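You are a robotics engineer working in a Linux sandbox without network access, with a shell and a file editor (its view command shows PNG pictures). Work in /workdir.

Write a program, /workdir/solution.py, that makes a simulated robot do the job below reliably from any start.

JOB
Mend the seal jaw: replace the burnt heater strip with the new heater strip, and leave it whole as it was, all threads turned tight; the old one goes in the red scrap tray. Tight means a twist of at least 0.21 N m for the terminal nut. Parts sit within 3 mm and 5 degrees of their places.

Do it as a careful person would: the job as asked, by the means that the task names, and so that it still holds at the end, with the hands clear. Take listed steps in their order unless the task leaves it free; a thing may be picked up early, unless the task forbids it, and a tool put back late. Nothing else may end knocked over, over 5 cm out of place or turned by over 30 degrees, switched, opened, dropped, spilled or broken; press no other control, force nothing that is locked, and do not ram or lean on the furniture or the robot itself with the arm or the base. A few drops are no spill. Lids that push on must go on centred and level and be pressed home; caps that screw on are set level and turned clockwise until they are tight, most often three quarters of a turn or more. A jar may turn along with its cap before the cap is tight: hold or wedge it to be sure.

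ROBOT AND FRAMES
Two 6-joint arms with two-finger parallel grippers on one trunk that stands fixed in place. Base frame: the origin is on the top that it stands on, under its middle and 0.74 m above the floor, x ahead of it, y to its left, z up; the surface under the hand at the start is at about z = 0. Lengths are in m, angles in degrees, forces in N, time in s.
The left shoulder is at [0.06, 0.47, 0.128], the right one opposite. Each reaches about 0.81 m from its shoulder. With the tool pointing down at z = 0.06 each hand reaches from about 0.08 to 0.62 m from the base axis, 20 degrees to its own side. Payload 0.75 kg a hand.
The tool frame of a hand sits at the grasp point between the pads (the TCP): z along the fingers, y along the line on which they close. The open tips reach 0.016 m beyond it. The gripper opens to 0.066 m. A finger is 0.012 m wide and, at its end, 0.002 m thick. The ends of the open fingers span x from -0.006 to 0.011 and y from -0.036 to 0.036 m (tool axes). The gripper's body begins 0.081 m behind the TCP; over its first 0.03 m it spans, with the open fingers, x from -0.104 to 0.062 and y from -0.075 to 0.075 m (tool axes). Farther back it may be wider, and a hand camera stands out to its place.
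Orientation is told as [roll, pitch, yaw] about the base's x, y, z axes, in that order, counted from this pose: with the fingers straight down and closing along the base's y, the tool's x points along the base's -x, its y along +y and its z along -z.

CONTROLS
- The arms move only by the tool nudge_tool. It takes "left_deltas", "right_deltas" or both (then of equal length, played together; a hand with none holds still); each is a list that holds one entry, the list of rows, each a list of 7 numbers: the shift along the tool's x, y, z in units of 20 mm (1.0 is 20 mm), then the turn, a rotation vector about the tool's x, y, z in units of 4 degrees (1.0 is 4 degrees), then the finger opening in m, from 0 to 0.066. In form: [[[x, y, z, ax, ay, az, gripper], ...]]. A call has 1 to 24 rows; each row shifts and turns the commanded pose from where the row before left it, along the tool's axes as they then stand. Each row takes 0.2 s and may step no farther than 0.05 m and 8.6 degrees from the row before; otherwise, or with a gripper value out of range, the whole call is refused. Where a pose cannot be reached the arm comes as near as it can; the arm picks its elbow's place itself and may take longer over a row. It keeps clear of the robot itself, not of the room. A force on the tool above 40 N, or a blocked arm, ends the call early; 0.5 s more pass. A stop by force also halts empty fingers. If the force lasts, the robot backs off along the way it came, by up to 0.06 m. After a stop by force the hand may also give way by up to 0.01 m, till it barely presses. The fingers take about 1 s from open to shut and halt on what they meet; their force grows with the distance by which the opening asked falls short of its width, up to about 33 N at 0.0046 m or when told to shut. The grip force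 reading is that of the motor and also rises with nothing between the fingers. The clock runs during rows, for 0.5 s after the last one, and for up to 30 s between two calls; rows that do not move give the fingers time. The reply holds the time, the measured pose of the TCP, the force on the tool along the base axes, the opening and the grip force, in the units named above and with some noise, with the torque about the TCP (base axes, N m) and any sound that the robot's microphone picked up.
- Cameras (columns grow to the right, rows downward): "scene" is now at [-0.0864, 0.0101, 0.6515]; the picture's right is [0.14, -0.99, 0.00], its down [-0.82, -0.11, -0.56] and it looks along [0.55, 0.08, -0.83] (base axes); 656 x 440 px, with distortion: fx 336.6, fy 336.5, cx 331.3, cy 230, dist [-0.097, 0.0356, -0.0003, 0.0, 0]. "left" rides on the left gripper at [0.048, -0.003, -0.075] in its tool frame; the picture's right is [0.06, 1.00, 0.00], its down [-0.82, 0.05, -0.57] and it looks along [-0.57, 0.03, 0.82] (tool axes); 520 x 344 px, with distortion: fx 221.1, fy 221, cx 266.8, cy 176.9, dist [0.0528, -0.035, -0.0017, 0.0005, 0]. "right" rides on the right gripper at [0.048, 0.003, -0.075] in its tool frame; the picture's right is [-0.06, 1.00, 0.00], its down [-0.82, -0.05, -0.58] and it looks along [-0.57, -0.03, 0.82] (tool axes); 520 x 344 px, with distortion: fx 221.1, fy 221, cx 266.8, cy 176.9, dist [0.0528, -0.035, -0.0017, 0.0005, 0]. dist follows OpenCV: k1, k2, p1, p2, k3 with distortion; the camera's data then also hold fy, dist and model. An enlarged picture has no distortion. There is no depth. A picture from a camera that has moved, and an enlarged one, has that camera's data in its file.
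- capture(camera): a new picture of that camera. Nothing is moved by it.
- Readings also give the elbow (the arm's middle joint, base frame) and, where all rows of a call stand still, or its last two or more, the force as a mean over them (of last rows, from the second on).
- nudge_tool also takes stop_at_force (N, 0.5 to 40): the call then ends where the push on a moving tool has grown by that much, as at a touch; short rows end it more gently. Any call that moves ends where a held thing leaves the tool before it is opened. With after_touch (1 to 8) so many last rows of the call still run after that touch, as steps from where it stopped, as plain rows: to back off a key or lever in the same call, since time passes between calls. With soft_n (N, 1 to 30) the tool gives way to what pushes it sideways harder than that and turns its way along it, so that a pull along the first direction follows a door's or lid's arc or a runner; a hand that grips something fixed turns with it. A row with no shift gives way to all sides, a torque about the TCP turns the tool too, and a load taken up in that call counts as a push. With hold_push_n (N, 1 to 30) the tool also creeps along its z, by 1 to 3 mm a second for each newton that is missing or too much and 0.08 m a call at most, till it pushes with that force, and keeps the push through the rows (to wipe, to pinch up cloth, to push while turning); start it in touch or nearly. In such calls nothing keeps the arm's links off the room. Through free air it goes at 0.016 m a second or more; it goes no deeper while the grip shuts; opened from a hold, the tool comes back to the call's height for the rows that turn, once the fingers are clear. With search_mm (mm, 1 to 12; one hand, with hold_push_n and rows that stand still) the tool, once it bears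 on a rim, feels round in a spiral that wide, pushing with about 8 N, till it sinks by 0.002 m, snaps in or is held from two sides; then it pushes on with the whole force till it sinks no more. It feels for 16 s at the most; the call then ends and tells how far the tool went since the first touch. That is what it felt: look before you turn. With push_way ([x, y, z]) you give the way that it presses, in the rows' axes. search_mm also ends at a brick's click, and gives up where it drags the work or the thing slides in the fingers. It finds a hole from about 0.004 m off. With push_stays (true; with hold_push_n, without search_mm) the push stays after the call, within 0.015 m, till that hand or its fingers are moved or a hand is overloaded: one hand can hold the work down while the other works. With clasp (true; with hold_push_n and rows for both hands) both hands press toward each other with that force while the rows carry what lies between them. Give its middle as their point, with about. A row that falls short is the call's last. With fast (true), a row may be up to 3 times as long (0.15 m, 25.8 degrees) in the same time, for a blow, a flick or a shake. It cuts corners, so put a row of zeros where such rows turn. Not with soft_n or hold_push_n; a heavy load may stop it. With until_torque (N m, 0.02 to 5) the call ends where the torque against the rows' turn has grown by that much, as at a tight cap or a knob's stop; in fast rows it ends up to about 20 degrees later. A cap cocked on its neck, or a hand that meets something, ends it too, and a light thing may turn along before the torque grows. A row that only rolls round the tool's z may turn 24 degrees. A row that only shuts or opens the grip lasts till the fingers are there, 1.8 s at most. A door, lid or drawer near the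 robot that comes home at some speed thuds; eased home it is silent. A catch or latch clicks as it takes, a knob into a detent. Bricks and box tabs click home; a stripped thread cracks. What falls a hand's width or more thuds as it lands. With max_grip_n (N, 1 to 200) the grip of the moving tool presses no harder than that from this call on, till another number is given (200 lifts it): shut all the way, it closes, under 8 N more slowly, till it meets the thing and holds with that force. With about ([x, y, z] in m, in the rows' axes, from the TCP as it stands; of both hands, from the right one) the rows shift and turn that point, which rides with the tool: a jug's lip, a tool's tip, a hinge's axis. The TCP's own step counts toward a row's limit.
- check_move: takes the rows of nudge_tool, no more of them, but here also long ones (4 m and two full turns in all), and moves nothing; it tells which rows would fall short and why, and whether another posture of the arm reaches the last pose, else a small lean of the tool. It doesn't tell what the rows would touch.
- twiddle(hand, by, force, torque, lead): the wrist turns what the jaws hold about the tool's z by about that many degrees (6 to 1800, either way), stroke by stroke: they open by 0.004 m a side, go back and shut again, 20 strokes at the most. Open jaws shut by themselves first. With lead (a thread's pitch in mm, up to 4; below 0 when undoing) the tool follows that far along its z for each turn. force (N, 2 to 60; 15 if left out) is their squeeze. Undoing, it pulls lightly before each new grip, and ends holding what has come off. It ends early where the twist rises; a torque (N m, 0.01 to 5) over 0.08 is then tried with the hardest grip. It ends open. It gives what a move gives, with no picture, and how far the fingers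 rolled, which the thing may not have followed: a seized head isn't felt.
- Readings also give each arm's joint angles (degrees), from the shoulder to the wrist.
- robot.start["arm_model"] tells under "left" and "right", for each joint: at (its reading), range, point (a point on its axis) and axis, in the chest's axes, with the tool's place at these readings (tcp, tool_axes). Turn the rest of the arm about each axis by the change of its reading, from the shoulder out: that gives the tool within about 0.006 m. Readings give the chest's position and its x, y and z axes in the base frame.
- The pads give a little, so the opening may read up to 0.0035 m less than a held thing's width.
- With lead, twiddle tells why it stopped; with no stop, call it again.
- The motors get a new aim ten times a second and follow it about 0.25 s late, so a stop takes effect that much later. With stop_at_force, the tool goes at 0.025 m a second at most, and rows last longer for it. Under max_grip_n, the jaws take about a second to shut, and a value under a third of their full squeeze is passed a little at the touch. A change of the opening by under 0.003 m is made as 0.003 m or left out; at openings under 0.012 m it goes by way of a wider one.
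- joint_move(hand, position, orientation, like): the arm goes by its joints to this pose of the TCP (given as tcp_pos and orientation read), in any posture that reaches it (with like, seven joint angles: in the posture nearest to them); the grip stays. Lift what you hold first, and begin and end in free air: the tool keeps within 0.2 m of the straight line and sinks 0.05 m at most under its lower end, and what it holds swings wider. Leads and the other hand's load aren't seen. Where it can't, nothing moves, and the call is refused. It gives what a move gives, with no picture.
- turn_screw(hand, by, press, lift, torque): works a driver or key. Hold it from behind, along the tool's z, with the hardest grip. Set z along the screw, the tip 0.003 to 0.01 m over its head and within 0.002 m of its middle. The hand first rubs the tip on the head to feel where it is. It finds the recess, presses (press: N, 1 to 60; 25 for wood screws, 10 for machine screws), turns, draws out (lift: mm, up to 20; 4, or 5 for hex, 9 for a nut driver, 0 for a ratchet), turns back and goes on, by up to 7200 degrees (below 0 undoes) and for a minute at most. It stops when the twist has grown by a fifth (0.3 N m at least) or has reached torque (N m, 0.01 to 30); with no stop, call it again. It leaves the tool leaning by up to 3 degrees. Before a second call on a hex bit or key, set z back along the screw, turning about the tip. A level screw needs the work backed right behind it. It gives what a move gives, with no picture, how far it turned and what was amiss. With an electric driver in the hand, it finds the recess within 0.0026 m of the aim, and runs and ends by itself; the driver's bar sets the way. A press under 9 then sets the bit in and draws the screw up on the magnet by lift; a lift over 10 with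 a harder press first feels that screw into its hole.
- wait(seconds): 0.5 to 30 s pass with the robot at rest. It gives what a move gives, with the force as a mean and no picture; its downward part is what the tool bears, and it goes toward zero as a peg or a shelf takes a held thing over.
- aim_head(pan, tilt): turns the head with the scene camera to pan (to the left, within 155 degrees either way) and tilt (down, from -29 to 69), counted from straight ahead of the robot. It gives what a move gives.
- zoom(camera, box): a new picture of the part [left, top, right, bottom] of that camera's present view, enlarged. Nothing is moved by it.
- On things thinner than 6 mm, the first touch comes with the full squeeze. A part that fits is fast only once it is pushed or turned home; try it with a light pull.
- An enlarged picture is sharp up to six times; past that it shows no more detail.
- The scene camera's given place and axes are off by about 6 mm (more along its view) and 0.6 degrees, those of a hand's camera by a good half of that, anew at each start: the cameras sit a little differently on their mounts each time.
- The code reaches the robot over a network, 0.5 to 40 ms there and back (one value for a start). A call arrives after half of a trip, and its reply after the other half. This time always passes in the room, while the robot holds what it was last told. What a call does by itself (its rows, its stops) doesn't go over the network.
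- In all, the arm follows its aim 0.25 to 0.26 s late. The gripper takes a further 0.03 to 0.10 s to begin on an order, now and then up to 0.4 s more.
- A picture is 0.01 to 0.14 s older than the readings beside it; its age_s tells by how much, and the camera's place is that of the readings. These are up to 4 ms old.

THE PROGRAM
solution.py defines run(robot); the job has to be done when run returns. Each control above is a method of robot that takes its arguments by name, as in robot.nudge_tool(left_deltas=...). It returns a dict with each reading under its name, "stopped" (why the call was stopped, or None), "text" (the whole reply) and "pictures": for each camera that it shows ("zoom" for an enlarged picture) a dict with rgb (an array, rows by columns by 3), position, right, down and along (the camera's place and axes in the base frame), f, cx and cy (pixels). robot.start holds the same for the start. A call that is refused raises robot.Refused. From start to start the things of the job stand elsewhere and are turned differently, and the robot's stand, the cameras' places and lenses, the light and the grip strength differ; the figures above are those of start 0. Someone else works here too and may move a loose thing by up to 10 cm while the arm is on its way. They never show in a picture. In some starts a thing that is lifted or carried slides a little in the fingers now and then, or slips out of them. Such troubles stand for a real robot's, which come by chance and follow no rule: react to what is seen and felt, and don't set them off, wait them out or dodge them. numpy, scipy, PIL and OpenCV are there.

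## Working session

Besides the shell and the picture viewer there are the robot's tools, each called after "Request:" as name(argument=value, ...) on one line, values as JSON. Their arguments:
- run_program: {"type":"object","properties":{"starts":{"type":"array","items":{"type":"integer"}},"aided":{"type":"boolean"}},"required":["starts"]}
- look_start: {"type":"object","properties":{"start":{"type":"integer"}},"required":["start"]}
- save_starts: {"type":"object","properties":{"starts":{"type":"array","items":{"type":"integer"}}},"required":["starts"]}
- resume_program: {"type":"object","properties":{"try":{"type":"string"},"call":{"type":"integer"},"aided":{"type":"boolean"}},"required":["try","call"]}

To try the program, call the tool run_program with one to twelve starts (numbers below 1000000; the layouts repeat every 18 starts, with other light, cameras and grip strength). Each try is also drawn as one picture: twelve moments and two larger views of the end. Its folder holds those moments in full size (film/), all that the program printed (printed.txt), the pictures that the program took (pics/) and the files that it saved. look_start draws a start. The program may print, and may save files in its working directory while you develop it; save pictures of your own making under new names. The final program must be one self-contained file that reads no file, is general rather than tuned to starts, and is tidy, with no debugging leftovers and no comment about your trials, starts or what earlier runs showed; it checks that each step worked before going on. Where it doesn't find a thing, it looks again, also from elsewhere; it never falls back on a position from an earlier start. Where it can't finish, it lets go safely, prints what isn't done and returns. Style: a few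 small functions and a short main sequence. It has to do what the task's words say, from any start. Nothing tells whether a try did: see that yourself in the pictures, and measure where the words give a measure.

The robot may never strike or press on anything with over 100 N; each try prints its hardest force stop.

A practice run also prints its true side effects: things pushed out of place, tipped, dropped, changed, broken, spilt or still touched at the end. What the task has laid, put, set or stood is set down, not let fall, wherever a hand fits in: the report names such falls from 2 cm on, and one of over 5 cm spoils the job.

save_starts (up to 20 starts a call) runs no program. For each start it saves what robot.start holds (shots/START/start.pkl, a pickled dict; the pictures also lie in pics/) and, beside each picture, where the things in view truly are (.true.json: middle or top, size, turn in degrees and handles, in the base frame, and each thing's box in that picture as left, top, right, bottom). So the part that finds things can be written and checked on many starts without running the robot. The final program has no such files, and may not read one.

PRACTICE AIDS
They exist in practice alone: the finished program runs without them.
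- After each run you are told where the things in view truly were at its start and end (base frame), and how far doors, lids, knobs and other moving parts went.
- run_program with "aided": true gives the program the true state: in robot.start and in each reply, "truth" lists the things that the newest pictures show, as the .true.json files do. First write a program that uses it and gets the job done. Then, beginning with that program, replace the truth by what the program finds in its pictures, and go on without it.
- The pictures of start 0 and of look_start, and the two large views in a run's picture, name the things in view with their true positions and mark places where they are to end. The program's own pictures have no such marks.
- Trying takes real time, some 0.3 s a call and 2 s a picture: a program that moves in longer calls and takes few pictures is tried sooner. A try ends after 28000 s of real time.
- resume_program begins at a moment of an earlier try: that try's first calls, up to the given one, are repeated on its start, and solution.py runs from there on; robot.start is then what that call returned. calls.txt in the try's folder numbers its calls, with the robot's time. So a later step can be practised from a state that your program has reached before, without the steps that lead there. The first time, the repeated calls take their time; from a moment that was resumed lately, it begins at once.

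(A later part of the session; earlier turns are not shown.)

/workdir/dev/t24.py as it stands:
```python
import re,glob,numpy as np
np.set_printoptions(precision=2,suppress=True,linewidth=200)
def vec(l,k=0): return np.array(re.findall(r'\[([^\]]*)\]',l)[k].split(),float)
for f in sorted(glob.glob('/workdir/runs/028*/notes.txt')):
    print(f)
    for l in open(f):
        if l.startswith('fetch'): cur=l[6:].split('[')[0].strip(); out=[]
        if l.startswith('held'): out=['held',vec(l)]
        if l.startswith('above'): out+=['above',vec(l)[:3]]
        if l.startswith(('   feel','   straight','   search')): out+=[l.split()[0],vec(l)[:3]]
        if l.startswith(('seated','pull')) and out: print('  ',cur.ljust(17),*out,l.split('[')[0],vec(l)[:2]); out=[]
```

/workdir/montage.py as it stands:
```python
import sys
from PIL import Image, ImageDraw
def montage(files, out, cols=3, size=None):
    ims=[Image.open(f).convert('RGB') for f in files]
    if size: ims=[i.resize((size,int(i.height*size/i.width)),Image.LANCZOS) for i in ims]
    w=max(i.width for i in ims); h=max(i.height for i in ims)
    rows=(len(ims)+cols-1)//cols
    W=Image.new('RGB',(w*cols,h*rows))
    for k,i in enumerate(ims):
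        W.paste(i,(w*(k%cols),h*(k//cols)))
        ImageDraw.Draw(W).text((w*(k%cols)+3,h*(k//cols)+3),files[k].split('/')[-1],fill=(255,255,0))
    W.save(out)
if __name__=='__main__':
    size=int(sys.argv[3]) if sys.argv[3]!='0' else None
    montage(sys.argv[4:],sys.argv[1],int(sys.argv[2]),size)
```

Request:
run_program(starts=[18,19,20,23,25,26,27,28,29,31,32,35], aided=true)

```text
start 18: the program ran to its end; ended at 855 s after 605 calls; force stops 0; side effects: none; picture: runs/030_start18/film.png
truly, at the start (base frame, m): new heater strip middle [0.149, -0.249, 0.005], turned -117.0 degrees; seal cover middle [0.15, 0.05, 0.047], turned -90.0 degrees; clamp frame middle [0.15, 0.05, 0.05], turned -90.0 degrees; terminal nut middle [0.15, 0.15, 0.073], turned -90.0 degrees; terminal nut middle [0.15, -0.05, 0.073], turned -90.0 degrees; red scrap tray top [0.26, 0.33, 0.004], turned -90.0 degrees; leaflet middle [0.446, -0.069, 0.133], turned -83.0 degrees; red scrap tray middle [0.26, 0.33, 0.015], turned -90.0 degrees
truly, at the end (base frame, m): seal cover middle [0.15, 0.05, 0.047], turned -90.0 degrees; clamp frame middle [0.15, 0.049, 0.05], turned -90.0 degrees; ceramic bush middle [0.15, 0.151, 0.06], turned -90.0 degrees; terminal nut middle [0.15, 0.15, 0.073], turned 23.0 degrees; terminal nut middle [0.15, -0.05, 0.073], turned 8.0 degrees; burnt heater strip middle [0.261, 0.332, 0.009], turned -90.0 degrees; red scrap tray top [0.26, 0.33, 0.004], turned -90.0 degrees; red scrap tray middle [0.26, 0.33, 0.015], turned -90.0 degrees; leaflet middle [0.446, -0.069, 0.133], turned -83.0 degrees
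right nut: 0.37 N m
left nut: 0.36 N m
The seal jaw is mended.
cost {'joint_move': (4, 10, 3), 'nudge_tool': (374, 1462, 844), 'capture': (87, 116, 0), 'zoom': (137, 140, 0), 'aim_head': (3, 4, 8)} real 1800

start 19: the program ran to its end; ended at 798 s after 577 calls; force stops 0; side effects: none; picture: runs/030_start19/film.png
truly, at the start (base frame, m): new heater strip middle [0.222, -0.28, 0.005], turned 163.0 degrees; seal cover middle [0.2, -0.1, 0.047], turned -90.0 degrees; clamp frame middle [0.2, -0.1, 0.05], turned -90.0 degrees; terminal nut middle [0.2, 0.0, 0.073], turned -90.0 degrees; terminal nut middle [0.2, -0.2, 0.073], turned -90.0 degrees; red scrap tray top [0.31, 0.18, 0.004], turned -90.0 degrees; leaflet middle [0.532, -0.115, 0.133], turned -86.0 degrees; red scrap tray middle [0.31, 0.18, 0.015], turned -90.0 degrees
truly, at the end (base frame, m): seal cover middle [0.2, -0.1, 0.047], turned -90.0 degrees; clamp frame middle [0.199, -0.1, 0.05], turned -90.0 degrees; ceramic bush middle [0.2, -0.001, 0.06], turned -90.0 degrees; ceramic bush middle [0.2, -0.2, 0.06], turned -90.0 degrees; terminal nut middle [0.2, 0.0, 0.073], turned 15.0 degrees; terminal nut middle [0.2, -0.2, 0.073], turned 10.0 degrees; burnt heater strip middle [0.318, 0.177, 0.009], turned -90.0 degrees; red scrap tray top [0.318, 0.18, 0.004], turned -90.0 degrees; red scrap tray middle [0.318, 0.18, 0.015], turned -90.0 degrees; leaflet middle [0.532, -0.115, 0.133], turned -86.0 degrees
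right nut: 0.37 N m
left nut: 0.38 N m
The seal jaw is mended.
cost {'joint_move': (4, 6, 3), 'nudge_tool': (346, 1323, 786), 'capture': (87, 114, 0), 'zoom': (137, 137, 0), 'aim_head': (3, 4, 8)} real 1666

start 20: the program ran to its end; ended at 812 s after 561 calls; force stops 0; side effects: none; picture: runs/030_start20/film.png
truly, at the start (base frame, m): new heater strip middle [0.164, -0.077, 0.005], turned -39.0 degrees; seal cover middle [0.3, 0.05, 0.047], turned -90.0 degrees; clamp frame middle [0.3, 0.05, 0.05], turned -90.0 degrees; ceramic bush middle [0.3, 0.15, 0.06], turned -90.0 degrees; ceramic bush middle [0.3, -0.05, 0.06], turned -90.0 degrees; terminal nut middle [0.3, 0.15, 0.073], turned -90.0 degrees; terminal nut middle [0.3, -0.05, 0.073], turned -90.0 degrees; red scrap tray top [0.41, 0.33, 0.004], turned -90.0 degrees; red scrap tray middle [0.41, 0.33, 0.015], turned -90.0 degrees; leaflet middle [0.636, -0.008, 0.133], turned -98.0 degrees
truly, at the end (base frame, m): new heater strip middle [0.301, 0.05, 0.041], turned -90.0 degrees; seal cover middle [0.3, 0.049, 0.047], turned -90.0 degrees; clamp frame middle [0.3, 0.05, 0.05], turned -90.0 degrees; ceramic bush middle [0.3, 0.151, 0.06], turned -89.0 degrees; ceramic bush middle [0.3, -0.05, 0.06], turned -90.0 degrees; terminal nut middle [0.3, 0.15, 0.073], turned 36.0 degrees; terminal nut middle [0.3, -0.05, 0.073], turned 9.0 degrees; burnt heater strip middle [0.412, 0.333, 0.009], turned -90.0 degrees; red scrap tray top [0.41, 0.33, 0.004], turned -90.0 degrees; red scrap tray middle [0.41, 0.33, 0.015], turned -90.0 degrees
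right nut: 0.47 N m
left nut: 0.37 N m
The seal jaw is mended.
cost {'joint_move': (4, 6, 3), 'nudge_tool': (339, 1303, 800), 'capture': (84, 110, 0), 'zoom': (131, 137, 0), 'aim_head': (3, 4, 8)} real 1644

start 23: the program ran to its end; ended at 908 s after 677 calls; force stops 0; side effects: none; picture: runs/030_start23/film.png
truly, at the start (base frame, m): new heater strip middle [0.207, -0.283, 0.005], turned -167.0 degrees; seal cover middle [0.25, 0.05, 0.047], turned -90.0 degrees; clamp frame middle [0.25, 0.05, 0.05], turned -90.0 degrees; terminal nut middle [0.25, 0.15, 0.073], turned -90.0 degrees; terminal nut middle [0.25, -0.05, 0.073], turned -90.0 degrees; red scrap tray top [0.36, 0.33, 0.004], turned -90.0 degrees; red scrap tray middle [0.36, 0.33, 0.015], turned -90.0 degrees; leaflet middle [0.583, -0.009, 0.133], turned -91.0 degrees
truly, at the end (base frame, m): new heater strip middle [0.25, 0.05, 0.041], turned -90.0 degrees; seal cover middle [0.25, 0.05, 0.047], turned -90.0 degrees; clamp frame middle [0.25, 0.049, 0.05], turned -90.0 degrees; ceramic bush middle [0.251, 0.149, 0.06], turned -90.0 degrees; ceramic bush middle [0.25, -0.05, 0.06], turned -92.0 degrees; terminal nut middle [0.25, 0.15, 0.073], turned 31.0 degrees; terminal nut middle [0.25, -0.05, 0.073], turned 26.0 degrees; burnt heater strip middle [0.36, 0.332, 0.009], turned -89.0 degrees; red scrap tray top [0.36, 0.33, 0.004], turned -90.0 degrees; red scrap tray middle [0.36, 0.33, 0.015], turned -90.0 degrees
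Mishap: the new strip is not in the fingers.
Mishap: the right bush is not where it was.
Mishap: the right bush is lost.
right nut: 0.39 N m
left nut: 0.52 N m
The seal jaw is mended.
cost {'joint_move': (6, 9, 5), 'nudge_tool': (373, 1432, 880), 'capture': (102, 135, 0), 'zoom': (186, 211, 0), 'aim_head': (9, 14, 22), 'wait': (1, 2, 2)} real 1896

start 25: the program ran to its end; ended at 822 s after 584 calls; force stops 0; side effects: none; picture: runs/030_start25/film.png
truly, at the start (base frame, m): new heater strip middle [0.282, -0.257, 0.005], turned -158.0 degrees; seal cover middle [0.3, 0.0, 0.047], turned -90.0 degrees; clamp frame middle [0.3, 0.0, 0.05], turned -90.0 degrees; ceramic bush middle [0.3, 0.1, 0.06], turned -90.0 degrees; ceramic bush middle [0.3, -0.1, 0.06], turned -90.0 degrees; terminal nut middle [0.3, 0.1, 0.073], turned -90.0 degrees; terminal nut middle [0.3, -0.1, 0.073], turned -90.0 degrees; red scrap tray top [0.41, 0.28, 0.004], turned -90.0 degrees; red scrap tray middle [0.41, 0.28, 0.015], turned -90.0 degrees; leaflet middle [0.656, 0.071, 0.133], turned -87.0 degrees
truly, at the end (base frame, m): seal cover middle [0.3, 0.001, 0.047], turned -90.0 degrees; clamp frame middle [0.3, 0.001, 0.05], turned -90.0 degrees; ceramic bush middle [0.3, 0.101, 0.06], turned -90.0 degrees; ceramic bush middle [0.3, -0.1, 0.06], turned -90.0 degrees; terminal nut middle [0.3, 0.1, 0.073], turned 48.0 degrees; terminal nut middle [0.3, -0.1, 0.073], turned 11.0 degrees; burnt heater strip middle [0.406, 0.285, 0.009], turned -90.0 degrees; red scrap tray top [0.405, 0.28, 0.004], turned -90.0 degrees; red scrap tray middle [0.405, 0.28, 0.015], turned -90.0 degrees
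right nut: 0.46 N m
left nut: 0.48 N m
The seal jaw is mended.
cost {'joint_move': (5, 9, 5), 'nudge_tool': (355, 1337, 809), 'capture': (86, 115, 0), 'zoom': (135, 141, 0), 'aim_head': (3, 4, 8)} real 1675

start 26: the program ran to its end; ended at 853 s after 607 calls; force stops 0; side effects: none; picture: runs/030_start26/film.png
truly, at the start (base frame, m): new heater strip middle [0.209, -0.264, 0.005], turned -41.0 degrees; seal cover middle [0.25, -0.05, 0.047], turned -90.0 degrees; clamp frame middle [0.25, -0.05, 0.05], turned -90.0 degrees; ceramic bush middle [0.25, 0.05, 0.06], turned -90.0 degrees; ceramic bush middle [0.25, -0.15, 0.06], turned -90.0 degrees; terminal nut middle [0.25, 0.05, 0.073], turned -90.0 degrees; terminal nut middle [0.25, -0.15, 0.073], turned -90.0 degrees; red scrap tray top [0.36, 0.23, 0.004], turned -90.0 degrees; red scrap tray middle [0.36, 0.23, 0.015], turned -90.0 degrees; leaflet middle [0.587, 0.055, 0.133], turned -86.0 degrees
truly, at the end (base frame, m): seal cover middle [0.25, -0.049, 0.047], turned -90.0 degrees; clamp frame middle [0.251, -0.049, 0.05], turned -90.0 degrees; ceramic bush middle [0.25, 0.05, 0.06], turned -90.0 degrees; ceramic bush middle [0.25, -0.151, 0.06], turned -90.0 degrees; terminal nut middle [0.25, 0.05, 0.073], turned 41.0 degrees; terminal nut middle [0.25, -0.15, 0.073], turned 11.0 degrees; burnt heater strip middle [0.36, 0.235, 0.009], turned -90.0 degrees; red scrap tray top [0.358, 0.23, 0.004], turned -90.0 degrees; red scrap tray middle [0.358, 0.23, 0.015], turned -90.0 degrees
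right nut: 0.40 N m
left nut: 0.38 N m
The seal jaw is mended.
cost {'joint_move': (4, 7, 4), 'nudge_tool': (361, 1373, 840), 'capture': (92, 123, 0), 'zoom': (147, 153, 0), 'aim_head': (3, 4, 8)} real 1734

start 27: the program ran to its end; ended at 857 s after 650 calls; force stops 0; side effects: none; picture: runs/030_start27/film.png
truly, at the start (base frame, m): new heater strip middle [0.193, -0.158, 0.005], turned 115.0 degrees; seal cover middle [0.3, -0.1, 0.047], turned -90.0 degrees; clamp frame middle [0.3, -0.1, 0.05], turned -90.0 degrees; ceramic bush middle [0.3, 0.0, 0.06], turned -90.0 degrees; terminal nut middle [0.3, 0.0, 0.073], turned -90.0 degrees; terminal nut middle [0.3, -0.2, 0.073], turned -90.0 degrees; red scrap tray top [0.41, 0.18, 0.004], turned -90.0 degrees; red scrap tray middle [0.41, 0.18, 0.015], turned -90.0 degrees; leaflet middle [0.577, -0.207, 0.133], turned -92.0 degrees
truly, at the end (base frame, m): seal cover middle [0.3, -0.1, 0.047], turned -90.0 degrees; clamp frame middle [0.299, -0.101, 0.05], turned -90.0 degrees; ceramic bush middle [0.3, -0.001, 0.06], turned -91.0 degrees; ceramic bush middle [0.301, -0.2, 0.06], turned -91.0 degrees; terminal nut middle [0.3, 0.0, 0.073], turned 3.0 degrees; terminal nut middle [0.3, -0.2, 0.073], turned 11.0 degrees; burnt heater strip middle [0.41, 0.182, 0.009], turned -91.0 degrees; red scrap tray top [0.41, 0.18, 0.004], turned -90.0 degrees; red scrap tray middle [0.41, 0.18, 0.015], turned -90.0 degrees; leaflet middle [0.577, -0.207, 0.133], turned -92.0 degrees
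Mishap: the frame is not in the fingers.
right nut: 0.45 N m
left nut: 0.45 N m
The seal jaw is mended.
cost {'joint_move': (5, 7, 4), 'nudge_tool': (366, 1359, 831), 'capture': (100, 137, 0), 'zoom': (172, 197, 0), 'aim_head': (6, 10, 20), 'wait': (1, 1, 2)} real 1806

start 28: the program ran to its end; ended at 456 s after 380 calls; force stops 0; side effects: none; picture: runs/030_start28/film.png
truly, at the start (base frame, m): new heater strip middle [0.294, -0.32, 0.005], turned 13.0 degrees; seal cover middle [0.25, -0.05, 0.047], turned -90.0 degrees; clamp frame middle [0.25, -0.05, 0.05], turned -90.0 degrees; ceramic bush middle [0.25, -0.15, 0.06], turned -90.0 degrees; terminal nut middle [0.25, 0.05, 0.073], turned -90.0 degrees; terminal nut middle [0.25, -0.15, 0.073], turned -90.0 degrees; red scrap tray top [0.36, 0.23, 0.004], turned -90.0 degrees; red scrap tray middle [0.36, 0.23, 0.015], turned -90.0 degrees; leaflet middle [0.556, -0.014, 0.133], turned -89.0 degrees
truly, at the end (base frame, m): new heater strip middle [0.249, -0.051, 0.041], turned 90.0 degrees; seal cover middle [0.065, -0.168, 0.011], turned -89.0 degrees; clamp frame middle [0.358, -0.119, 0.004], turned -90.0 degrees; ceramic bush middle [0.233, 0.221, 0.006], turned -90.0 degrees; ceramic bush middle [0.298, -0.248, 0.006], turned -90.0 degrees; terminal nut middle [0.247, 0.167, 0.008], turned -106.0 degrees; terminal nut middle [0.243, -0.268, 0.008], turned 41.0 degrees; burnt heater strip middle [0.356, 0.235, 0.009], turned -90.0 degrees; red scrap tray top [0.355, 0.23, 0.004], turned -90.0 degrees; red scrap tray middle [0.355, 0.23, 0.015], turned -90.0 degrees
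Mishap: the cover is not where it was.
Mishap: the cover or its goal is out of reach.
Mishap: the cover or its goal is out of reach.
Mishap: the cover or its goal is out of reach.
Mishap: the cover or its goal is out of reach.
Not done: put on the cover; put on the frame; put on the right bush; put on the left bush; put on the right nut; put on the left nut; check that the burnt strip is still in the tray
cost {'joint_move': (2, 2, 2), 'nudge_tool': (178, 735, 431), 'capture': (63, 90, 0), 'zoom': (131, 164, 0), 'aim_head': (6, 9, 22)} real 1068

start 29: the program ran to its end; ended at 819 s after 566 calls; force stops 0; side effects: none; picture: runs/030_start29/film.png
truly, at the start (base frame, m): new heater strip middle [0.424, -0.29, 0.005], turned -125.0 degrees; seal cover middle [0.25, 0.05, 0.047], turned -90.0 degrees; clamp frame middle [0.25, 0.05, 0.05], turned -90.0 degrees; ceramic bush middle [0.25, 0.15, 0.06], turned -90.0 degrees; ceramic bush middle [0.25, -0.05, 0.06], turned -90.0 degrees; terminal nut middle [0.25, 0.15, 0.073], turned -90.0 degrees; terminal nut middle [0.25, -0.05, 0.073], turned -90.0 degrees; red scrap tray top [0.36, 0.33, 0.004], turned -90.0 degrees; red scrap tray middle [0.36, 0.33, 0.015], turned -90.0 degrees; leaflet middle [0.574, 0.102, 0.133], turned -91.0 degrees
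truly, at the end (base frame, m): new heater strip middle [0.25, 0.05, 0.041], turned -90.0 degrees; seal cover middle [0.25, 0.05, 0.047], turned -90.0 degrees; clamp frame middle [0.249, 0.051, 0.05], turned -90.0 degrees; ceramic bush middle [0.25, 0.15, 0.06], turned -90.0 degrees; ceramic bush middle [0.25, -0.051, 0.06], turned -90.0 degrees; terminal nut middle [0.25, 0.15, 0.073], turned 35.0 degrees; terminal nut middle [0.25, -0.05, 0.073], turned 16.0 degrees; burnt heater strip middle [0.36, 0.332, 0.009], turned -90.0 degrees; red scrap tray top [0.359, 0.33, 0.004], turned -90.0 degrees; red scrap tray middle [0.359, 0.33, 0.015], turned -90.0 degrees
right nut: 0.37 N m
left nut: 0.41 N m
The seal jaw is mended.
cost {'joint_move': (5, 7, 4), 'nudge_tool': (343, 1314, 806), 'capture': (84, 114, 0), 'zoom': (131, 144, 0), 'aim_head': (3, 4, 8)} real 1660

start 31: the program ran to its end; ended at 858 s after 619 calls; force stops 0; side effects: none; picture: runs/030_start31/film.png
truly, at the start (base frame, m): new heater strip middle [0.204, -0.191, 0.005], turned -114.0 degrees; seal cover middle [0.3, -0.1, 0.047], turned -90.0 degrees; clamp frame middle [0.3, -0.1, 0.05], turned -90.0 degrees; ceramic bush middle [0.3, -0.2, 0.06], turned -90.0 degrees; terminal nut middle [0.3, 0.0, 0.073], turned -90.0 degrees; terminal nut middle [0.3, -0.2, 0.073], turned -90.0 degrees; red scrap tray top [0.41, 0.18, 0.004], turned -90.0 degrees; leaflet middle [0.572, -0.205, 0.133], turned -83.0 degrees; red scrap tray middle [0.41, 0.18, 0.015], turned -90.0 degrees
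truly, at the end (base frame, m): seal cover middle [0.3, -0.1, 0.047], turned -90.0 degrees; clamp frame middle [0.3, -0.101, 0.05], turned -90.0 degrees; ceramic bush middle [0.3, 0.001, 0.06], turned -91.0 degrees; ceramic bush middle [0.299, -0.2, 0.06], turned -91.0 degrees; terminal nut middle [0.3, 0.0, 0.073], turned 35.0 degrees; terminal nut middle [0.3, -0.2, 0.073], turned 5.0 degrees; burnt heater strip middle [0.408, 0.185, 0.009], turned -89.0 degrees; red scrap tray top [0.407, 0.18, 0.004], turned -90.0 degrees; red scrap tray middle [0.407, 0.18, 0.015], turned -90.0 degrees; leaflet middle [0.572, -0.205, 0.133], turned -83.0 degrees
right nut: 0.42 N m
left nut: 0.37 N m
The seal jaw is mended.
cost {'joint_move': (4, 6, 3), 'nudge_tool': (373, 1403, 845), 'capture': (92, 127, 0), 'zoom': (147, 162, 0), 'aim_head': (3, 4, 8)} real 1791

start 32: the program ran to its end; ended at 816 s after 565 calls; force stops 0; side effects: none; picture: runs/030_start32/film.png
truly, at the start (base frame, m): new heater strip middle [0.183, -0.285, 0.005], turned -3.0 degrees; seal cover middle [0.2, 0.0, 0.047], turned -90.0 degrees; clamp frame middle [0.2, 0.0, 0.05], turned -90.0 degrees; terminal nut middle [0.2, 0.1, 0.073], turned -90.0 degrees; terminal nut middle [0.2, -0.1, 0.073], turned -90.0 degrees; red scrap tray top [0.31, 0.28, 0.004], turned -90.0 degrees; leaflet middle [0.541, 0.066, 0.133], turned -85.0 degrees; red scrap tray middle [0.31, 0.28, 0.015], turned -90.0 degrees
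truly, at the end (base frame, m): seal cover middle [0.2, 0.0, 0.047], turned -90.0 degrees; clamp frame middle [0.199, 0.001, 0.05], turned -90.0 degrees; ceramic bush middle [0.2, 0.1, 0.06], turned -90.0 degrees; ceramic bush middle [0.2, -0.101, 0.06], turned -90.0 degrees; terminal nut middle [0.2, 0.1, 0.073], turned 37.0 degrees; terminal nut middle [0.2, -0.1, 0.073], turned 15.0 degrees; burnt heater strip middle [0.31, 0.286, 0.009], turned -90.0 degrees; red scrap tray top [0.31, 0.28, 0.004], turned -90.0 degrees; red scrap tray middle [0.31, 0.28, 0.015], turned -90.0 degrees; leaflet middle [0.541, 0.066, 0.133], turned -85.0 degrees
right nut: 0.38 N m
left nut: 0.38 N m
The seal jaw is mended.
cost {'joint_move': (4, 6, 3), 'nudge_tool': (340, 1383, 804), 'capture': (85, 117, 0), 'zoom': (133, 138, 0), 'aim_head': (3, 4, 8)} real 1726

start 35: the program ran to its end; ended at 819 s after 606 calls; force stops 0; side effects: none; picture: runs/030_start35/film.png
truly, at the start (base frame, m): new heater strip middle [0.384, -0.33, 0.005], turned -93.0 degrees; seal cover middle [0.25, -0.1, 0.047], turned -90.0 degrees; clamp frame middle [0.25, -0.1, 0.05], turned -90.0 degrees; ceramic bush middle [0.25, -0.2, 0.06], turned -90.0 degrees; terminal nut middle [0.25, 0.0, 0.073], turned -90.0 degrees; terminal nut middle [0.25, -0.2, 0.073], turned -90.0 degrees; red scrap tray top [0.36, 0.18, 0.004], turned -90.0 degrees; red scrap tray middle [0.36, 0.18, 0.015], turned -90.0 degrees; leaflet middle [0.552, -0.074, 0.133], turned -93.0 degrees
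truly, at the end (base frame, m): seal cover middle [0.249, -0.099, 0.047], turned -90.0 degrees; clamp frame middle [0.25, -0.1, 0.05], turned -90.0 degrees; ceramic bush middle [0.25, 0.001, 0.06], turned -90.0 degrees; ceramic bush middle [0.25, -0.2, 0.06], turned -91.0 degrees; terminal nut middle [0.25, 0.0, 0.073], turned 37.0 degrees; terminal nut middle [0.25, -0.2, 0.073], turned 13.0 degrees; burnt heater strip middle [0.36, 0.182, 0.009], turned -90.0 degrees; red scrap tray top [0.36, 0.18, 0.004], turned -90.0 degrees; red scrap tray middle [0.36, 0.18, 0.015], turned -90.0 degrees; leaflet middle [0.552, -0.074, 0.133], turned -93.0 degrees
right nut: 0.37 N m
left nut: 0.37 N m
The seal jaw is mended.
cost {'joint_move': (4, 7, 3), 'nudge_tool': (357, 1417, 807), 'capture': (93, 128, 0), 'zoom': (149, 152, 0), 'aim_head': (3, 4, 8)} real 1782
```

```bash
cd /workdir; for s in 23 27 28; do echo "#### $s"; grep -E "^(TROUBLE|SLIP|spot|found|   hung|   search|down)" runs/030_start$s/notes.txt | cut -c1-220; done; sed -i 's/028\*/030*/' dev/t24.py; python3 dev/t24.py | grep -E "straight|search|cover|free" | cut -c1-200; grep -h "^touch" runs/030*/notes.txt | cut -c1-70
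```

```text
#### 23
spot scrap tray (array([364.69, 325.42,   2.79]), np.float64(-0.35177920398745816))
spot new strip (array([ 204.65, -286.04,   -0.56]), np.float64(-77.87069830780361))
down left nut [250. 265.   0.] -0.0 [-0.88  0.47 -3.41  0.14  0.12 -0.11] 29.0
down left bush [195. 245.   0.] -0.0 [ 0.02  0.42 -3.08  0.38  0.09  0.11] 16.1
down right nut [ 250. -170.    0.] -0.0 [ 0.52 -0.59 -2.71 -0.06  0.02 -0.14] 28.9
down right bush [ 305. -150.    0.] -0.0 [-0.17  0.03 -2.22 -0.07  0.06  0.17] 16.1
down frame [355.  20.   0.] -0.0 [-0.92 -0.75 -3.24  0.04  0.08  0.03] 43.2
down cover [485. 330.   0.] -0.0 [-1.25  1.21 -3.76  0.15  0.41  0.36] 19.2
down burnt strip [360.07 328.59   4.  ] -0.2456307446711321 [ 0.95 -0.43 -1.01  0.07  0.18 -0.2 ] 13.299999999999999
SLIP new strip from [ 207.67 -284.98    0.  ] at [ 207.66 -282.93   43.52] now [('new heater strip', [0.208, -0.281, 0.005], -167.0, 0), ('burnt heater strip', [0.36, 0.332, 0.009], -89.0, 0)]
TROUBLE 298 the new strip is not in the fingers
spot new strip (array([ 205.4 , -283.66,   -0.48]), np.float64(-77.41847947907068))
   hung [64.8  71.18]
TROUBLE 446 the right bush is not where it was
spot right bush None
spot right bush None
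spot right bush None
TROUBLE 473 the right bush is lost
spot right bush None
spot right bush (array([ 310.57, -213.01,   -0.81]), np.float64(-0.02252532995688731))
   search [-0.05  0.53 -0.68 -0.18  0.45 -0.58]
#### 27
spot scrap tray (array([400.85, 177.76,  -1.57]), np.float64(0.5327160725521183))
spot new strip (array([ 186.22, -161.02,    0.83]), np.float64(25.200849903562165))
down left nut [ 390. -160.    0.] -0.0 [ 1.44 -0.84 -3.05 -0.13  0.14  0.16] 28.8
down left bush [290. 110.   0.] -0.0 [-0.02  0.31 -3.02  0.17 -0.02  0.17] 16.1
down right nut [ 295. -320.    0.] -0.0 [ 0.01 -1.21 -2.96 -0.34  0.31  0.04] 28.8
down right bush [ 350. -300.    0.] -0.0 [ 0.65  1.21 -2.91 -0.04  0.23 -0.17] 16.1
SLIP frame from [ 292.31 -100.39   81.81] at [ 329.77 -303.15   89.62] now [('clamp frame', [0.394, -0.262, 0.013], -102.0, 176)]
TROUBLE 197 the frame is not in the fingers
spot frame (array([ 395.82, -266.99,   -0.14]), np.float64(-14.954713759657976))
spot left nut None
spot left nut None
spot left nut None
down cover [ 160. -270.    0.] 29.999999999999996 [-1.34  0.31 -2.52 -0.1   0.07  0.34] 19.2
down burnt strip [401.47 179.11   4.  ] 0.36016739458420943 [-0.23 -0.32 -2.14 -0.11  0.37  0.2 ] 13.0
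   hung [75.43 60.21]
#### 28
spot scrap tray (array([358.24, 221.85,  -0.27]), np.float64(-0.08100031275737887))
spot new strip (array([ 290.79, -328.06,    1.07]), np.float64(-77.12384114206705))
down left nut [245. 160.   0.] -0.0 [-0.31  0.25 -2.87  0.12  0.11  0.18] 28.9
down left bush [230. 215.   0.] -0.0 [-0.54  0.79 -2.99  0.12  0.07  0.13] 16.0
down right nut [ 240. -275.    0.] -0.0 [-0.46 -0.35 -2.96 -0.26  0.1   0.2 ] 28.9
down right bush [ 295. -255.    0.] -0.0 [-0.38 -0.04 -3.02 -0.19  0.04  0.27] 16.0
down frame [ 355. -125.    0.] -0.0 [-0.35  0.45 -4.11 -0.18  0.04  0.06] 43.3
down cover [ 145. -150.    0.] -0.0 [-0.01 -0.8  -2.79  0.02  0.07 -0.04] 19.099999999999998
down burnt strip [355.36 228.21   4.  ] -0.041310532537039535 [-0.35 -0.34 -0.28 -0.01  0.05 -0.29] 13.299999999999999
TROUBLE 339 the cover is not where it was
spot cover (array([  61.51, -174.88,    0.82]), np.float64(1.3016663078902797))
TROUBLE 350 the cover or its goal is out of reach
TROUBLE 360 the cover or its goal is out of reach
TROUBLE 370 the cover or its goal is out of reach
TROUBLE 380 the cover or its goal is out of reach
   cover left        held [ 0.21 -0.05 27.98] above [ 0.55  0.03 -0.09] feel [ 0.31  0.8  -1.81] feel [ 0.03  0.8  -0.61] seated  [-0.13  0.43]
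   cover right       held [ 0.12  0.05 28.41] above [0.41 0.25 0.03] feel [ 1.03 -0.19 -1.99] feel [ 0.14  0.21 -0.18] seated  [0.41 0.42]
   cover left        held [-0.27  0.08 27.05] above [-0.32 -0.34  0.15] feel [-0.46  0.82 -2.94] feel [-0.02  0.21 -0.64] seated  [ 0.2  -0.68]
   cover left        held [ 0.46  0.01 27.88] above [ 0.72 -0.13 -0.29] feel [ 0.16  0.21 -2.96] feel [ 0.34  0.72 -0.76] seated  [-0.07 -0.11]
   left nut left     held [ 0.39 -0.03 17.7 ] straight [ 0.96 -2.1   2.03] feel [ 0.86 -2.1   2.04] search [-0.05  0.53 -0.68] pull  [0.13 2.93]
   cover right       held [ 0.33 -0.   29.93] above [-0.35 -1.48 -0.4 ] feel [-0.05  0.16 -3.4 ] feel [ 0.01  0.65 -0.43] seated  [0.37 0.9 ]
   frame right       held [ 0.46  0.   17.34] above [-0.55 -1.7  -1.32] feel [-0.53 -0.17 -3.21] straight [0.45 0.44 5.09] feel [0.44 0.54 5.08] search [ 0.22  1.32 -0.87] seated  [0. 0.]
   cover right       held [-0.11 -0.05 29.08] above [-0.11 -0.   -0.86] feel [-0.03  0.37 -3.74] feel [ 0.43  1.07 -0.47] seated  [0.49 1.34]
   cover right       held [-0.07 -0.08 28.79] above [ 0.19  0.16 -0.84] feel [ 0.12  0.14 -1.69] feel [ 0.09  0.83 -0.9 ] seated  [0.34 0.92]
   cover right       held [ 0.44  0.02 27.81] above [-0.2  -0.11  0.49] feel [-1.27 -2.43 -3.83] feel [0.04 0.26 0.21] seated  [0.14 0.7 ]
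   cover left        held [-0.9  -0.09 27.04] above [ 0.18 -0.28  0.27] feel [-0.19  0.39 -3.26] feel [-0.3   0.68  0.26] seated  [ 0.01 -0.32]
   cover right       held [ 0.61  0.11 31.21] above [ 0.1  -0.49  0.1 ] feel [-0.31 -0.47 -3.6 ] feel [-0.05 -0.29 -0.16] seated  [-0.25  0.56]
   cover left        held [ 0.21  0.04 26.98] above [ 0.48  0.01 -0.44] feel [ 0.32  0.34 -2.09] feel [ 0.09  0.34 -0.39] seated  [-0.09  0.52]
   cover right       held [ 0.93  0.09 28.02] above [0.08 0.14 0.21] feel [-0.95  0.17 -2.48] feel [-0.56  0.27 -0.28] seated  [-0.76  1.14]
touch 0.33790027427330216 [ 0.65  0.17  0.43  0.22 -0.25 -0.45]
touch 1.327165752092185 [ 0.56 -0.57  1.45 -0.45 -0.25  0.19]
touch 1.3514911347177687 [ 0.84 -0.82  1.43 -0.63 -0.16 -0.03]
touch 1.1451361227493777 [ 0.91 -1.12  1.22 -0.76 -0.06  0.45]
touch 1.0263158376524188 [ 0.56 -1.26  1.53 -0.37  0.04 -0.15]
touch 1.0567935616360025 [ 0.47 -1.69  1.56 -0.28 -0.07 -0.13]
touch 1.2904166122407439 [ 0.94 -2.51  1.39 -0.48 -0.16 -0.14]
touch 1.0995995314644063 [ 0.64  0.08  1.21 -0.21 -0.24  0.29]
touch 0.07689261185831242 [-0.56  1.03  0.08  0.36  0.15 -0.16]
touch 0.394961487292548 [ 0.09 -1.03  0.5  -0.32 -0.23  0.32]
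touch 1.2816489017263635 [ 0.65  0.51  1.28  0.27 -0.05 -0.16]
touch 0.2823570674157594 [ 0.41 -0.52  0.38 -0.34 -0.12 -0.04]
touch 0.6834075274223199 [ 0.15  0.91  0.68  0.27 -0.13 -0.13]
touch 0.6578960927242505 [ 0.2   0.28  0.64  0.26 -0.18  0.24]
touch 0.22781961376150406 [-0.59 -0.42  0.23 -0.1   0.09  0.26]
touch 0.9488414864636834 [ 0.26  0.67  1.06  0.22 -0.21 -0.02]
touch 0.6219813511528614 [ 0.11  0.49  0.62  0.01 -0.    0.41]
touch 0.3185916533799915 [ 0.22  0.45  0.52  0.11 -0.19 -0.11]
touch 1.313531664476379 [ 0.64 -0.28  1.4  -0.61 -0.1  -0.32]
touch 1.3042618421261238 [ 0.05 -0.48  1.6  -0.61 -0.11 -0.22]
touch 1.3131202519918475 [ 0.56 -0.48  1.41 -0.51 -0.2  -0.28]
touch 0.4588374053996933 [ 0.83  0.47  0.45  0.5  -0.18 -0.09]
touch 0.35795758051560256 [ 0.2   0.61  0.36 -0.11 -0.02 -0.03]
touch 0.6539503494739627 [ 0.96 -0.13  0.75  0.1  -0.23 -0.07]
touch -0.12732763092920862 [ 0.13 -1.15 -0.13 -0.24 -0.06 -0.05]
touch -0.1384413445570427 [ 0.19  0.14 -0.03  0.15 -0.22 -0.04]
touch 1.5003224520853493 [ 0.77 -0.61  1.5  -0.45 -0.17  0.14]
touch 1.5077614700279796 [ 0.86 -0.7   1.59 -0.63 -0.18 -0.16]
touch 1.5174108873577623 [ 1.04 -0.81  1.62 -0.84 -0.29  0.15]
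touch 0.6953755064559637 [ 0.3   0.74  0.8   0.25 -0.16 -0.34]
touch 0.6842285896123741 [-0.26  0.16  0.78 -0.13 -0.12 -0.03]
touch 0.5818406549516943 [ 1.44  1.92  0.58  0.61 -0.31  0.21]
touch 0.818496393534879 [ 0.9   0.26  0.82 -0.27 -0.01 -0.16]
touch 0.5160359008870952 [ 0.52 -0.3   0.62  0.07 -0.26  0.05]
```

```bash
cd /workdir; grep -l check_move dev/*.py; for f in $(grep -l check_move runs/0[01]*/calls.txt runs/02[0-4]*/calls.txt); do echo $f $(grep -c check_move $f); done; cat dev/e21.py | head -40
```

```text
dev/e20.py
dev/e4.py
runs/011_start4/calls.txt 4
runs/023_start9/calls.txt 64
def run(robot):
    robot=SPY.setup(robot); bench=restore('/workdir/runs/022_start15/state200.pkl'); T=bench.T; part=bench.burnt
    try:
        arm,grip=choose_grip(bench,part,part.place,raised(bench.tray.place,4))
        def tr():
            arm.picture(); return [(t['centre'],t['yaw'],t['tilt']) for t in SPY.truth if 'burnt' in t['name']]
        def look():
            h=arm.held; ok=see_held(bench,arm); d=gap(h,arm.held); seen=arm.held; arm.held=h; return ok,(inv(h)@seen)[:3,3],turn_of(inv(h)@seen)
        for trial,(dy,soft) in enumerate(((0,0),(0,0),(2,0),(-2,0),(2,1),(-2,1),(0,1))):
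            approach(bench,arm,part,grip)
            arm.load=part; arm.held=pose((inv(arm.tool) @ part.place @ grip)[:3, 3] * (1, 0, 1)) @ inv(grip); part.seated=False
            t0=arm.tool; arm.send([0],max_grip_n=200); t1=arm.tool
            print(trial,dy,soft,'shut',gap(part.place@grip,t0),gap(t0,t1)[:3],arm.opening)
            goal=shifted(t1,np.r_[0,dy,28])
            if soft:
                send=arm.send; arm.send=lambda aims,**o: send(aims,soft_n=1,**o)
            try: miss=arm.move(goal,step=12,free=False)
            except Trouble as e: print(e,said(arm.reply)); miss=None
            if soft: del arm.send; print(said(arm.reply))
            print('   went',gap(t1,arm.tool),'force',arm.reply[arm.side+'_ft_force'],tr(),look())
            if soft: arm.regain()
            miss=arm.move(t1,step=12,free=False,push=3); print('   back',gap(t1,arm.tool))
            release(arm,bench.seat(part)); part.seated=True; print('   ',tr())
    finally:
        dump()
```

```bash
cd /workdir; sed -n '/^TROUBLE 446/,/^spot right bush (/p' runs/030_start23/notes.txt | grep -E "BUSH|spot" | cut -c1-120; grep "^==" runs/030_start27/notes.txt | grep frame; python3 montage.py pics/m.png 3 650 $(ls runs/030_start27/pics/*scene.png | sed -n '3p;4p') $(ls runs/030_start23/pics/*scene.png | sed -n '6p;7p;8p;10p'); ls runs/030_start23/pics/*scene.png
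```

```text
  [452] t=542.1 BUSH share 0.51 x [-2.77 -0.25 -0.11  0.   -0.02  0.03] sd [0.3  1.63 2.44 0.5  0.49 2.45]
  [453] t=542.1 BUSH share 0.23 x [ 0.6   1.2   0.04 -0.01  0.02  0.  ] sd [0.2  1.27 2.72 0.5  0.49 2.48]
  [454] t=542.1 BUSH share 0.22 x [ 0.74 -1.78 -0.02 -0.    0.02  0.01] sd [0.22 1.44 2.68 0.5  0.49 2.48]
  [455] t=542.1 BUSH share 0.17 x [ 1.9  -1.75  0.04  0.01 -0.   -0.03] sd [0.3  0.57 2.94 0.5  0.5  2.47]
spot right bush None
  [456] t=542.1 BUSH share 0.99 x [ 1.61  1.87 -0.8   0.05  0.04 -0.06] sd [1.09 0.94 2.43 0.48 0.49 2.43]
  [461] t=545.7 BUSH share 0.18 x [-4.11 -1.8   0.04 -0.   -0.01  0.03] sd [0.33 1.32 2.74 0.5  0.5  2.48]
  [462] t=545.7 BUSH share 0.18 x [-4.56  0.65  0.02 -0.   -0.01 -0.03] sd [0.29 1.16 2.78 0.5  0.5  2.48]
  [463] t=545.7 BUSH share 0.23 x [  5.78 -11.03   0.08   0.01   0.01  -0.04] sd [2.2  0.55 2.05 0.5  0.5  2.49]
  [464] t=545.7 BUSH share 0.37 x [ 3.25  7.66  0.05 -0.02  0.01  0.12] sd [2.34 0.91 1.73 0.49 0.5  2.47]
spot right bush None
  [467] t=548.4 BUSH share 0.46 x [-2.75  1.58 -0.02 -0.   -0.01 -0.06] sd [0.37 1.57 2.52 0.5  0.49 2.47]
  [468] t=548.4 BUSH share 0.19 x [ 2.71 -0.14  0.05  0.01 -0.01 -0.08] sd [0.27 0.44 2.98 0.5  0.5  2.46]
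  [469] t=548.4 BUSH share 0.30 x [-7.35 -2.48  0.08  0.   -0.    0.  ] sd [0.67 1.66 2.43 0.5  0.5  2.46]
  [470] t=548.4 BUSH share 0.34 x [  2.16 -17.16   0.1    0.02  -0.    -0.01] sd [2.15 0.77 1.99 0.5  0.5  2.49]
spot right bush None
  [473] t=553.4 BUSH share 0.04 x [-5.12  2.53  1.01 -0.09 -0.13 -0.  ] sd [0.72 1.19 2.54 1.96 1.97 2.  ]
  [473] t=553.4 BUSH share 0.08 x [-4.26  0.01 -0.26 -0.02 -0.15 -0.01] sd [0.54 1.19 2.41 1.93 1.93 2.  ]
  [479] t=559.8 BUSH share 0.47 x [-3.63 -3.08  0.1   0.01 -0.02  0.07] sd [0.31 1.63 2.44 0.5  0.49 2.47]
  [480] t=559.8 BUSH share 0.17 x [-3.5   1.35  0.03 -0.01  0.   -0.01] sd [0.28 1.28 2.72 0.5  0.5  2.48]
  [481] t=559.8 BUSH share 0.20 x [ 0.84 -1.72 -0.02 -0.    0.02  0.01] sd [0.22 1.44 2.68 0.5  0.49 2.48]
  [482] t=559.8 BUSH share 0.15 x [ 1.72 -1.68  0.03  0.    0.   -0.06] sd [0.28 0.57 2.94 0.5  0.5  2.47]
spot right bush None
  [483] t=559.8 BUSH share 0.99 x [ 1.64  1.93 -0.87  0.04  0.03 -0.04] sd [1.09 0.95 2.43 0.48 0.49 2.43]
  [488] t=563.5 BUSH share 0.21 x [-4.12 -1.8   0.01  0.   -0.01  0.02] sd [0.29 1.32 2.74 0.5  0.5  2.48]
  [489] t=563.5 BUSH share 0.18 x [-4.55  0.65  0.06 -0.01 -0.01 -0.03] sd [0.3  1.16 2.78 0.5  0.5  2.48]
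  [490] t=563.5 BUSH share 0.23 x [  3.84 -11.09   0.06   0.01   0.    -0.03] sd [2.21 0.55 2.05 0.5  0.5  2.49]
  [491] t=563.5 BUSH share 0.89 x [-3.43  0.99 -0.81  0.01  0.02 -0.02] sd [1.49 0.92 2.29 0.48 0.49 2.45]
spot right bush (array([ 310.57, -213.01,   -0.81]), np.float64(-0.02252532995688731))
== 226 t=327.8 take_off frame [('clamp frame', [0.394, -0.262, 0.013], -102.0, 176)]
== 471 t=539.2 put_on frame [('clamp frame', [0.299, -0.101, 0.05], -90.0, 180)]
runs/030_start23/pics/000_scene.png
runs/030_start23/pics/014_scene.png
runs/030_start23/pics/018_scene.png
runs/030_start23/pics/337_scene.png
runs/030_start23/pics/342_scene.png
runs/030_start23/pics/494_scene.png
runs/030_start23/pics/505_scene.png
runs/030_start23/pics/511_scene.png
runs/030_start23/pics/521_scene.png
runs/030_start23/pics/532_scene.png
runs/030_start23/pics/728_scene.png
```

View /workdir/pics/m.png

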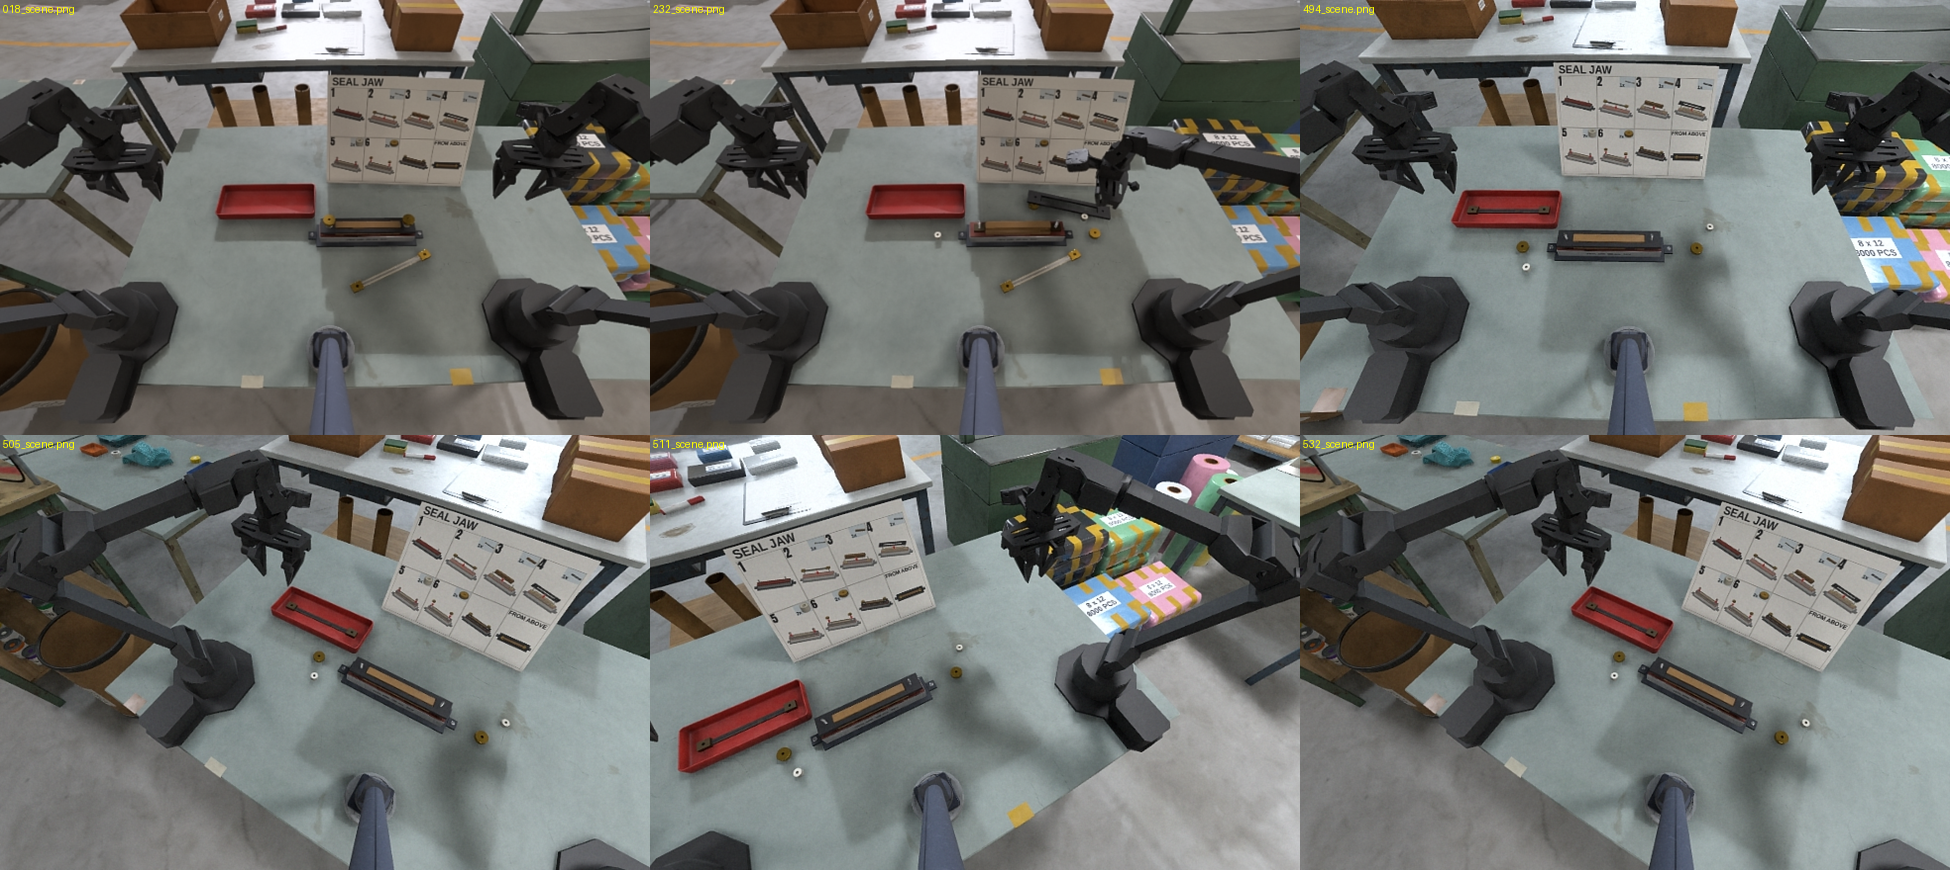

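```bash
cd /workdir; cat dev/e20.py | head -50; cat runs/023_start9/printed.txt | cut -c1-220 | head -40
```

```text
import re
def run(robot):
    robot=SPY.setup(robot); bench=Bench(robot); L,R=bench.arms; out=[]
    for a in bench.arms: a.regain(); withdraw(a)
    def check(a,goals):
        steps=[inv(p)@q for p,q in zip([a.sent]+goals,goals)]
        return robot.check_move(**{a.side+'_deltas':[[np.r_[s[:3,3]/20,turn_of(s)/4,0.03].tolist() for s in steps]]})
    for a in (R,L):
      for z,yaw in ((116,90),(30,90),(116,30),(116,-30),(116,-75),(116,140)) if a is R else ((116,90),(116,-75)):
        res=[]
        for y in (0,-50,-100,-150,-200,-250,-300,-350):
            Y=-y*a.sign; w=-yaw*a.sign
            xs=list(range(230,29,-10))
            r=check(a,[hand_pose((250,Y,z),w)]+[hand_pose((x,Y,z),w) for x in xs])
            t=r['text']; m=re.search(r'row (\d+): ([^;]*);',t)
            res.append((y,xs[int(m.group(1))-2] if m else None,m.group(2)[-12:] if m else ''))
            out.append((a.side,z,yaw,y,t))
        print(a.side,z,yaw,[(y,x,k if 'body' not in k else '') for y,x,k in res])
    print(out[3][4][:1500])
    pickle.dump(out,open('probe.pkl','wb'))
right 116 90 [(0, 160, ''), (-50, 150, ''), (-100, 140, ''), (-150, 130, ''), (-200, 120, ''), (-250, 100, ''), (-300, 90, ''), (-350, 80, '')]
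right 30 90 [(0, 160, ''), (-50, 150, ''), (-100, 140, ''), (-150, 130, ''), (-200, 120, ''), (-250, 100, ''), (-300, 90, ''), (-350, 180, '')]
right 116 30 [(0, 160, ''), (-50, 150, ''), (-100, 140, ''), (-150, 130, ''), (-200, 110, ''), (-250, 100, ''), (-300, 90, ''), (-350, 80, '')]
right 116 -30 [(0, 160, ''), (-50, 150, ''), (-100, 140, ''), (-150, 130, ''), (-200, 110, ''), (-250, 100, ''), (-300, 90, ''), (-350, 80, '')]
right 116 -75 [(0, 160, ''), (-50, 150, ''), (-100, 140, ''), (-150, 130, ''), (-200, 120, ''), (-250, 100, ''), (-300, 90, ''), (-350, 80, '')]
right 116 140 [(0, 160, ''), (-50, 150, ''), (-100, 140, ''), (-150, 130, ''), (-200, 120, ''), (-250, 100, ''), (-300, 90, ''), (-350, 80, '')]
left 116 90 [(0, 160, ''), (-50, 150, ''), (-100, 140, ''), (-150, 130, ''), (-200, 120, ''), (-250, 100, ''), (-300, 90, ''), (-350, 80, '')]
left 116 -75 [(0, 160, ''), (-50, 150, ''), (-100, 140, ''), (-150, 130, ''), (-200, 120, ''), (-250, 100, ''), (-300, 90, ''), (-350, 80, '')]
right hand would fall short: row 12, 13, 14, 15, 16, 17, 18, 19, 20, 21, 22 (row 12: the arm would meet the robot's body; short by 0.006 m and 0.0 degrees; no clear posture reaches the last pose from here)
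```

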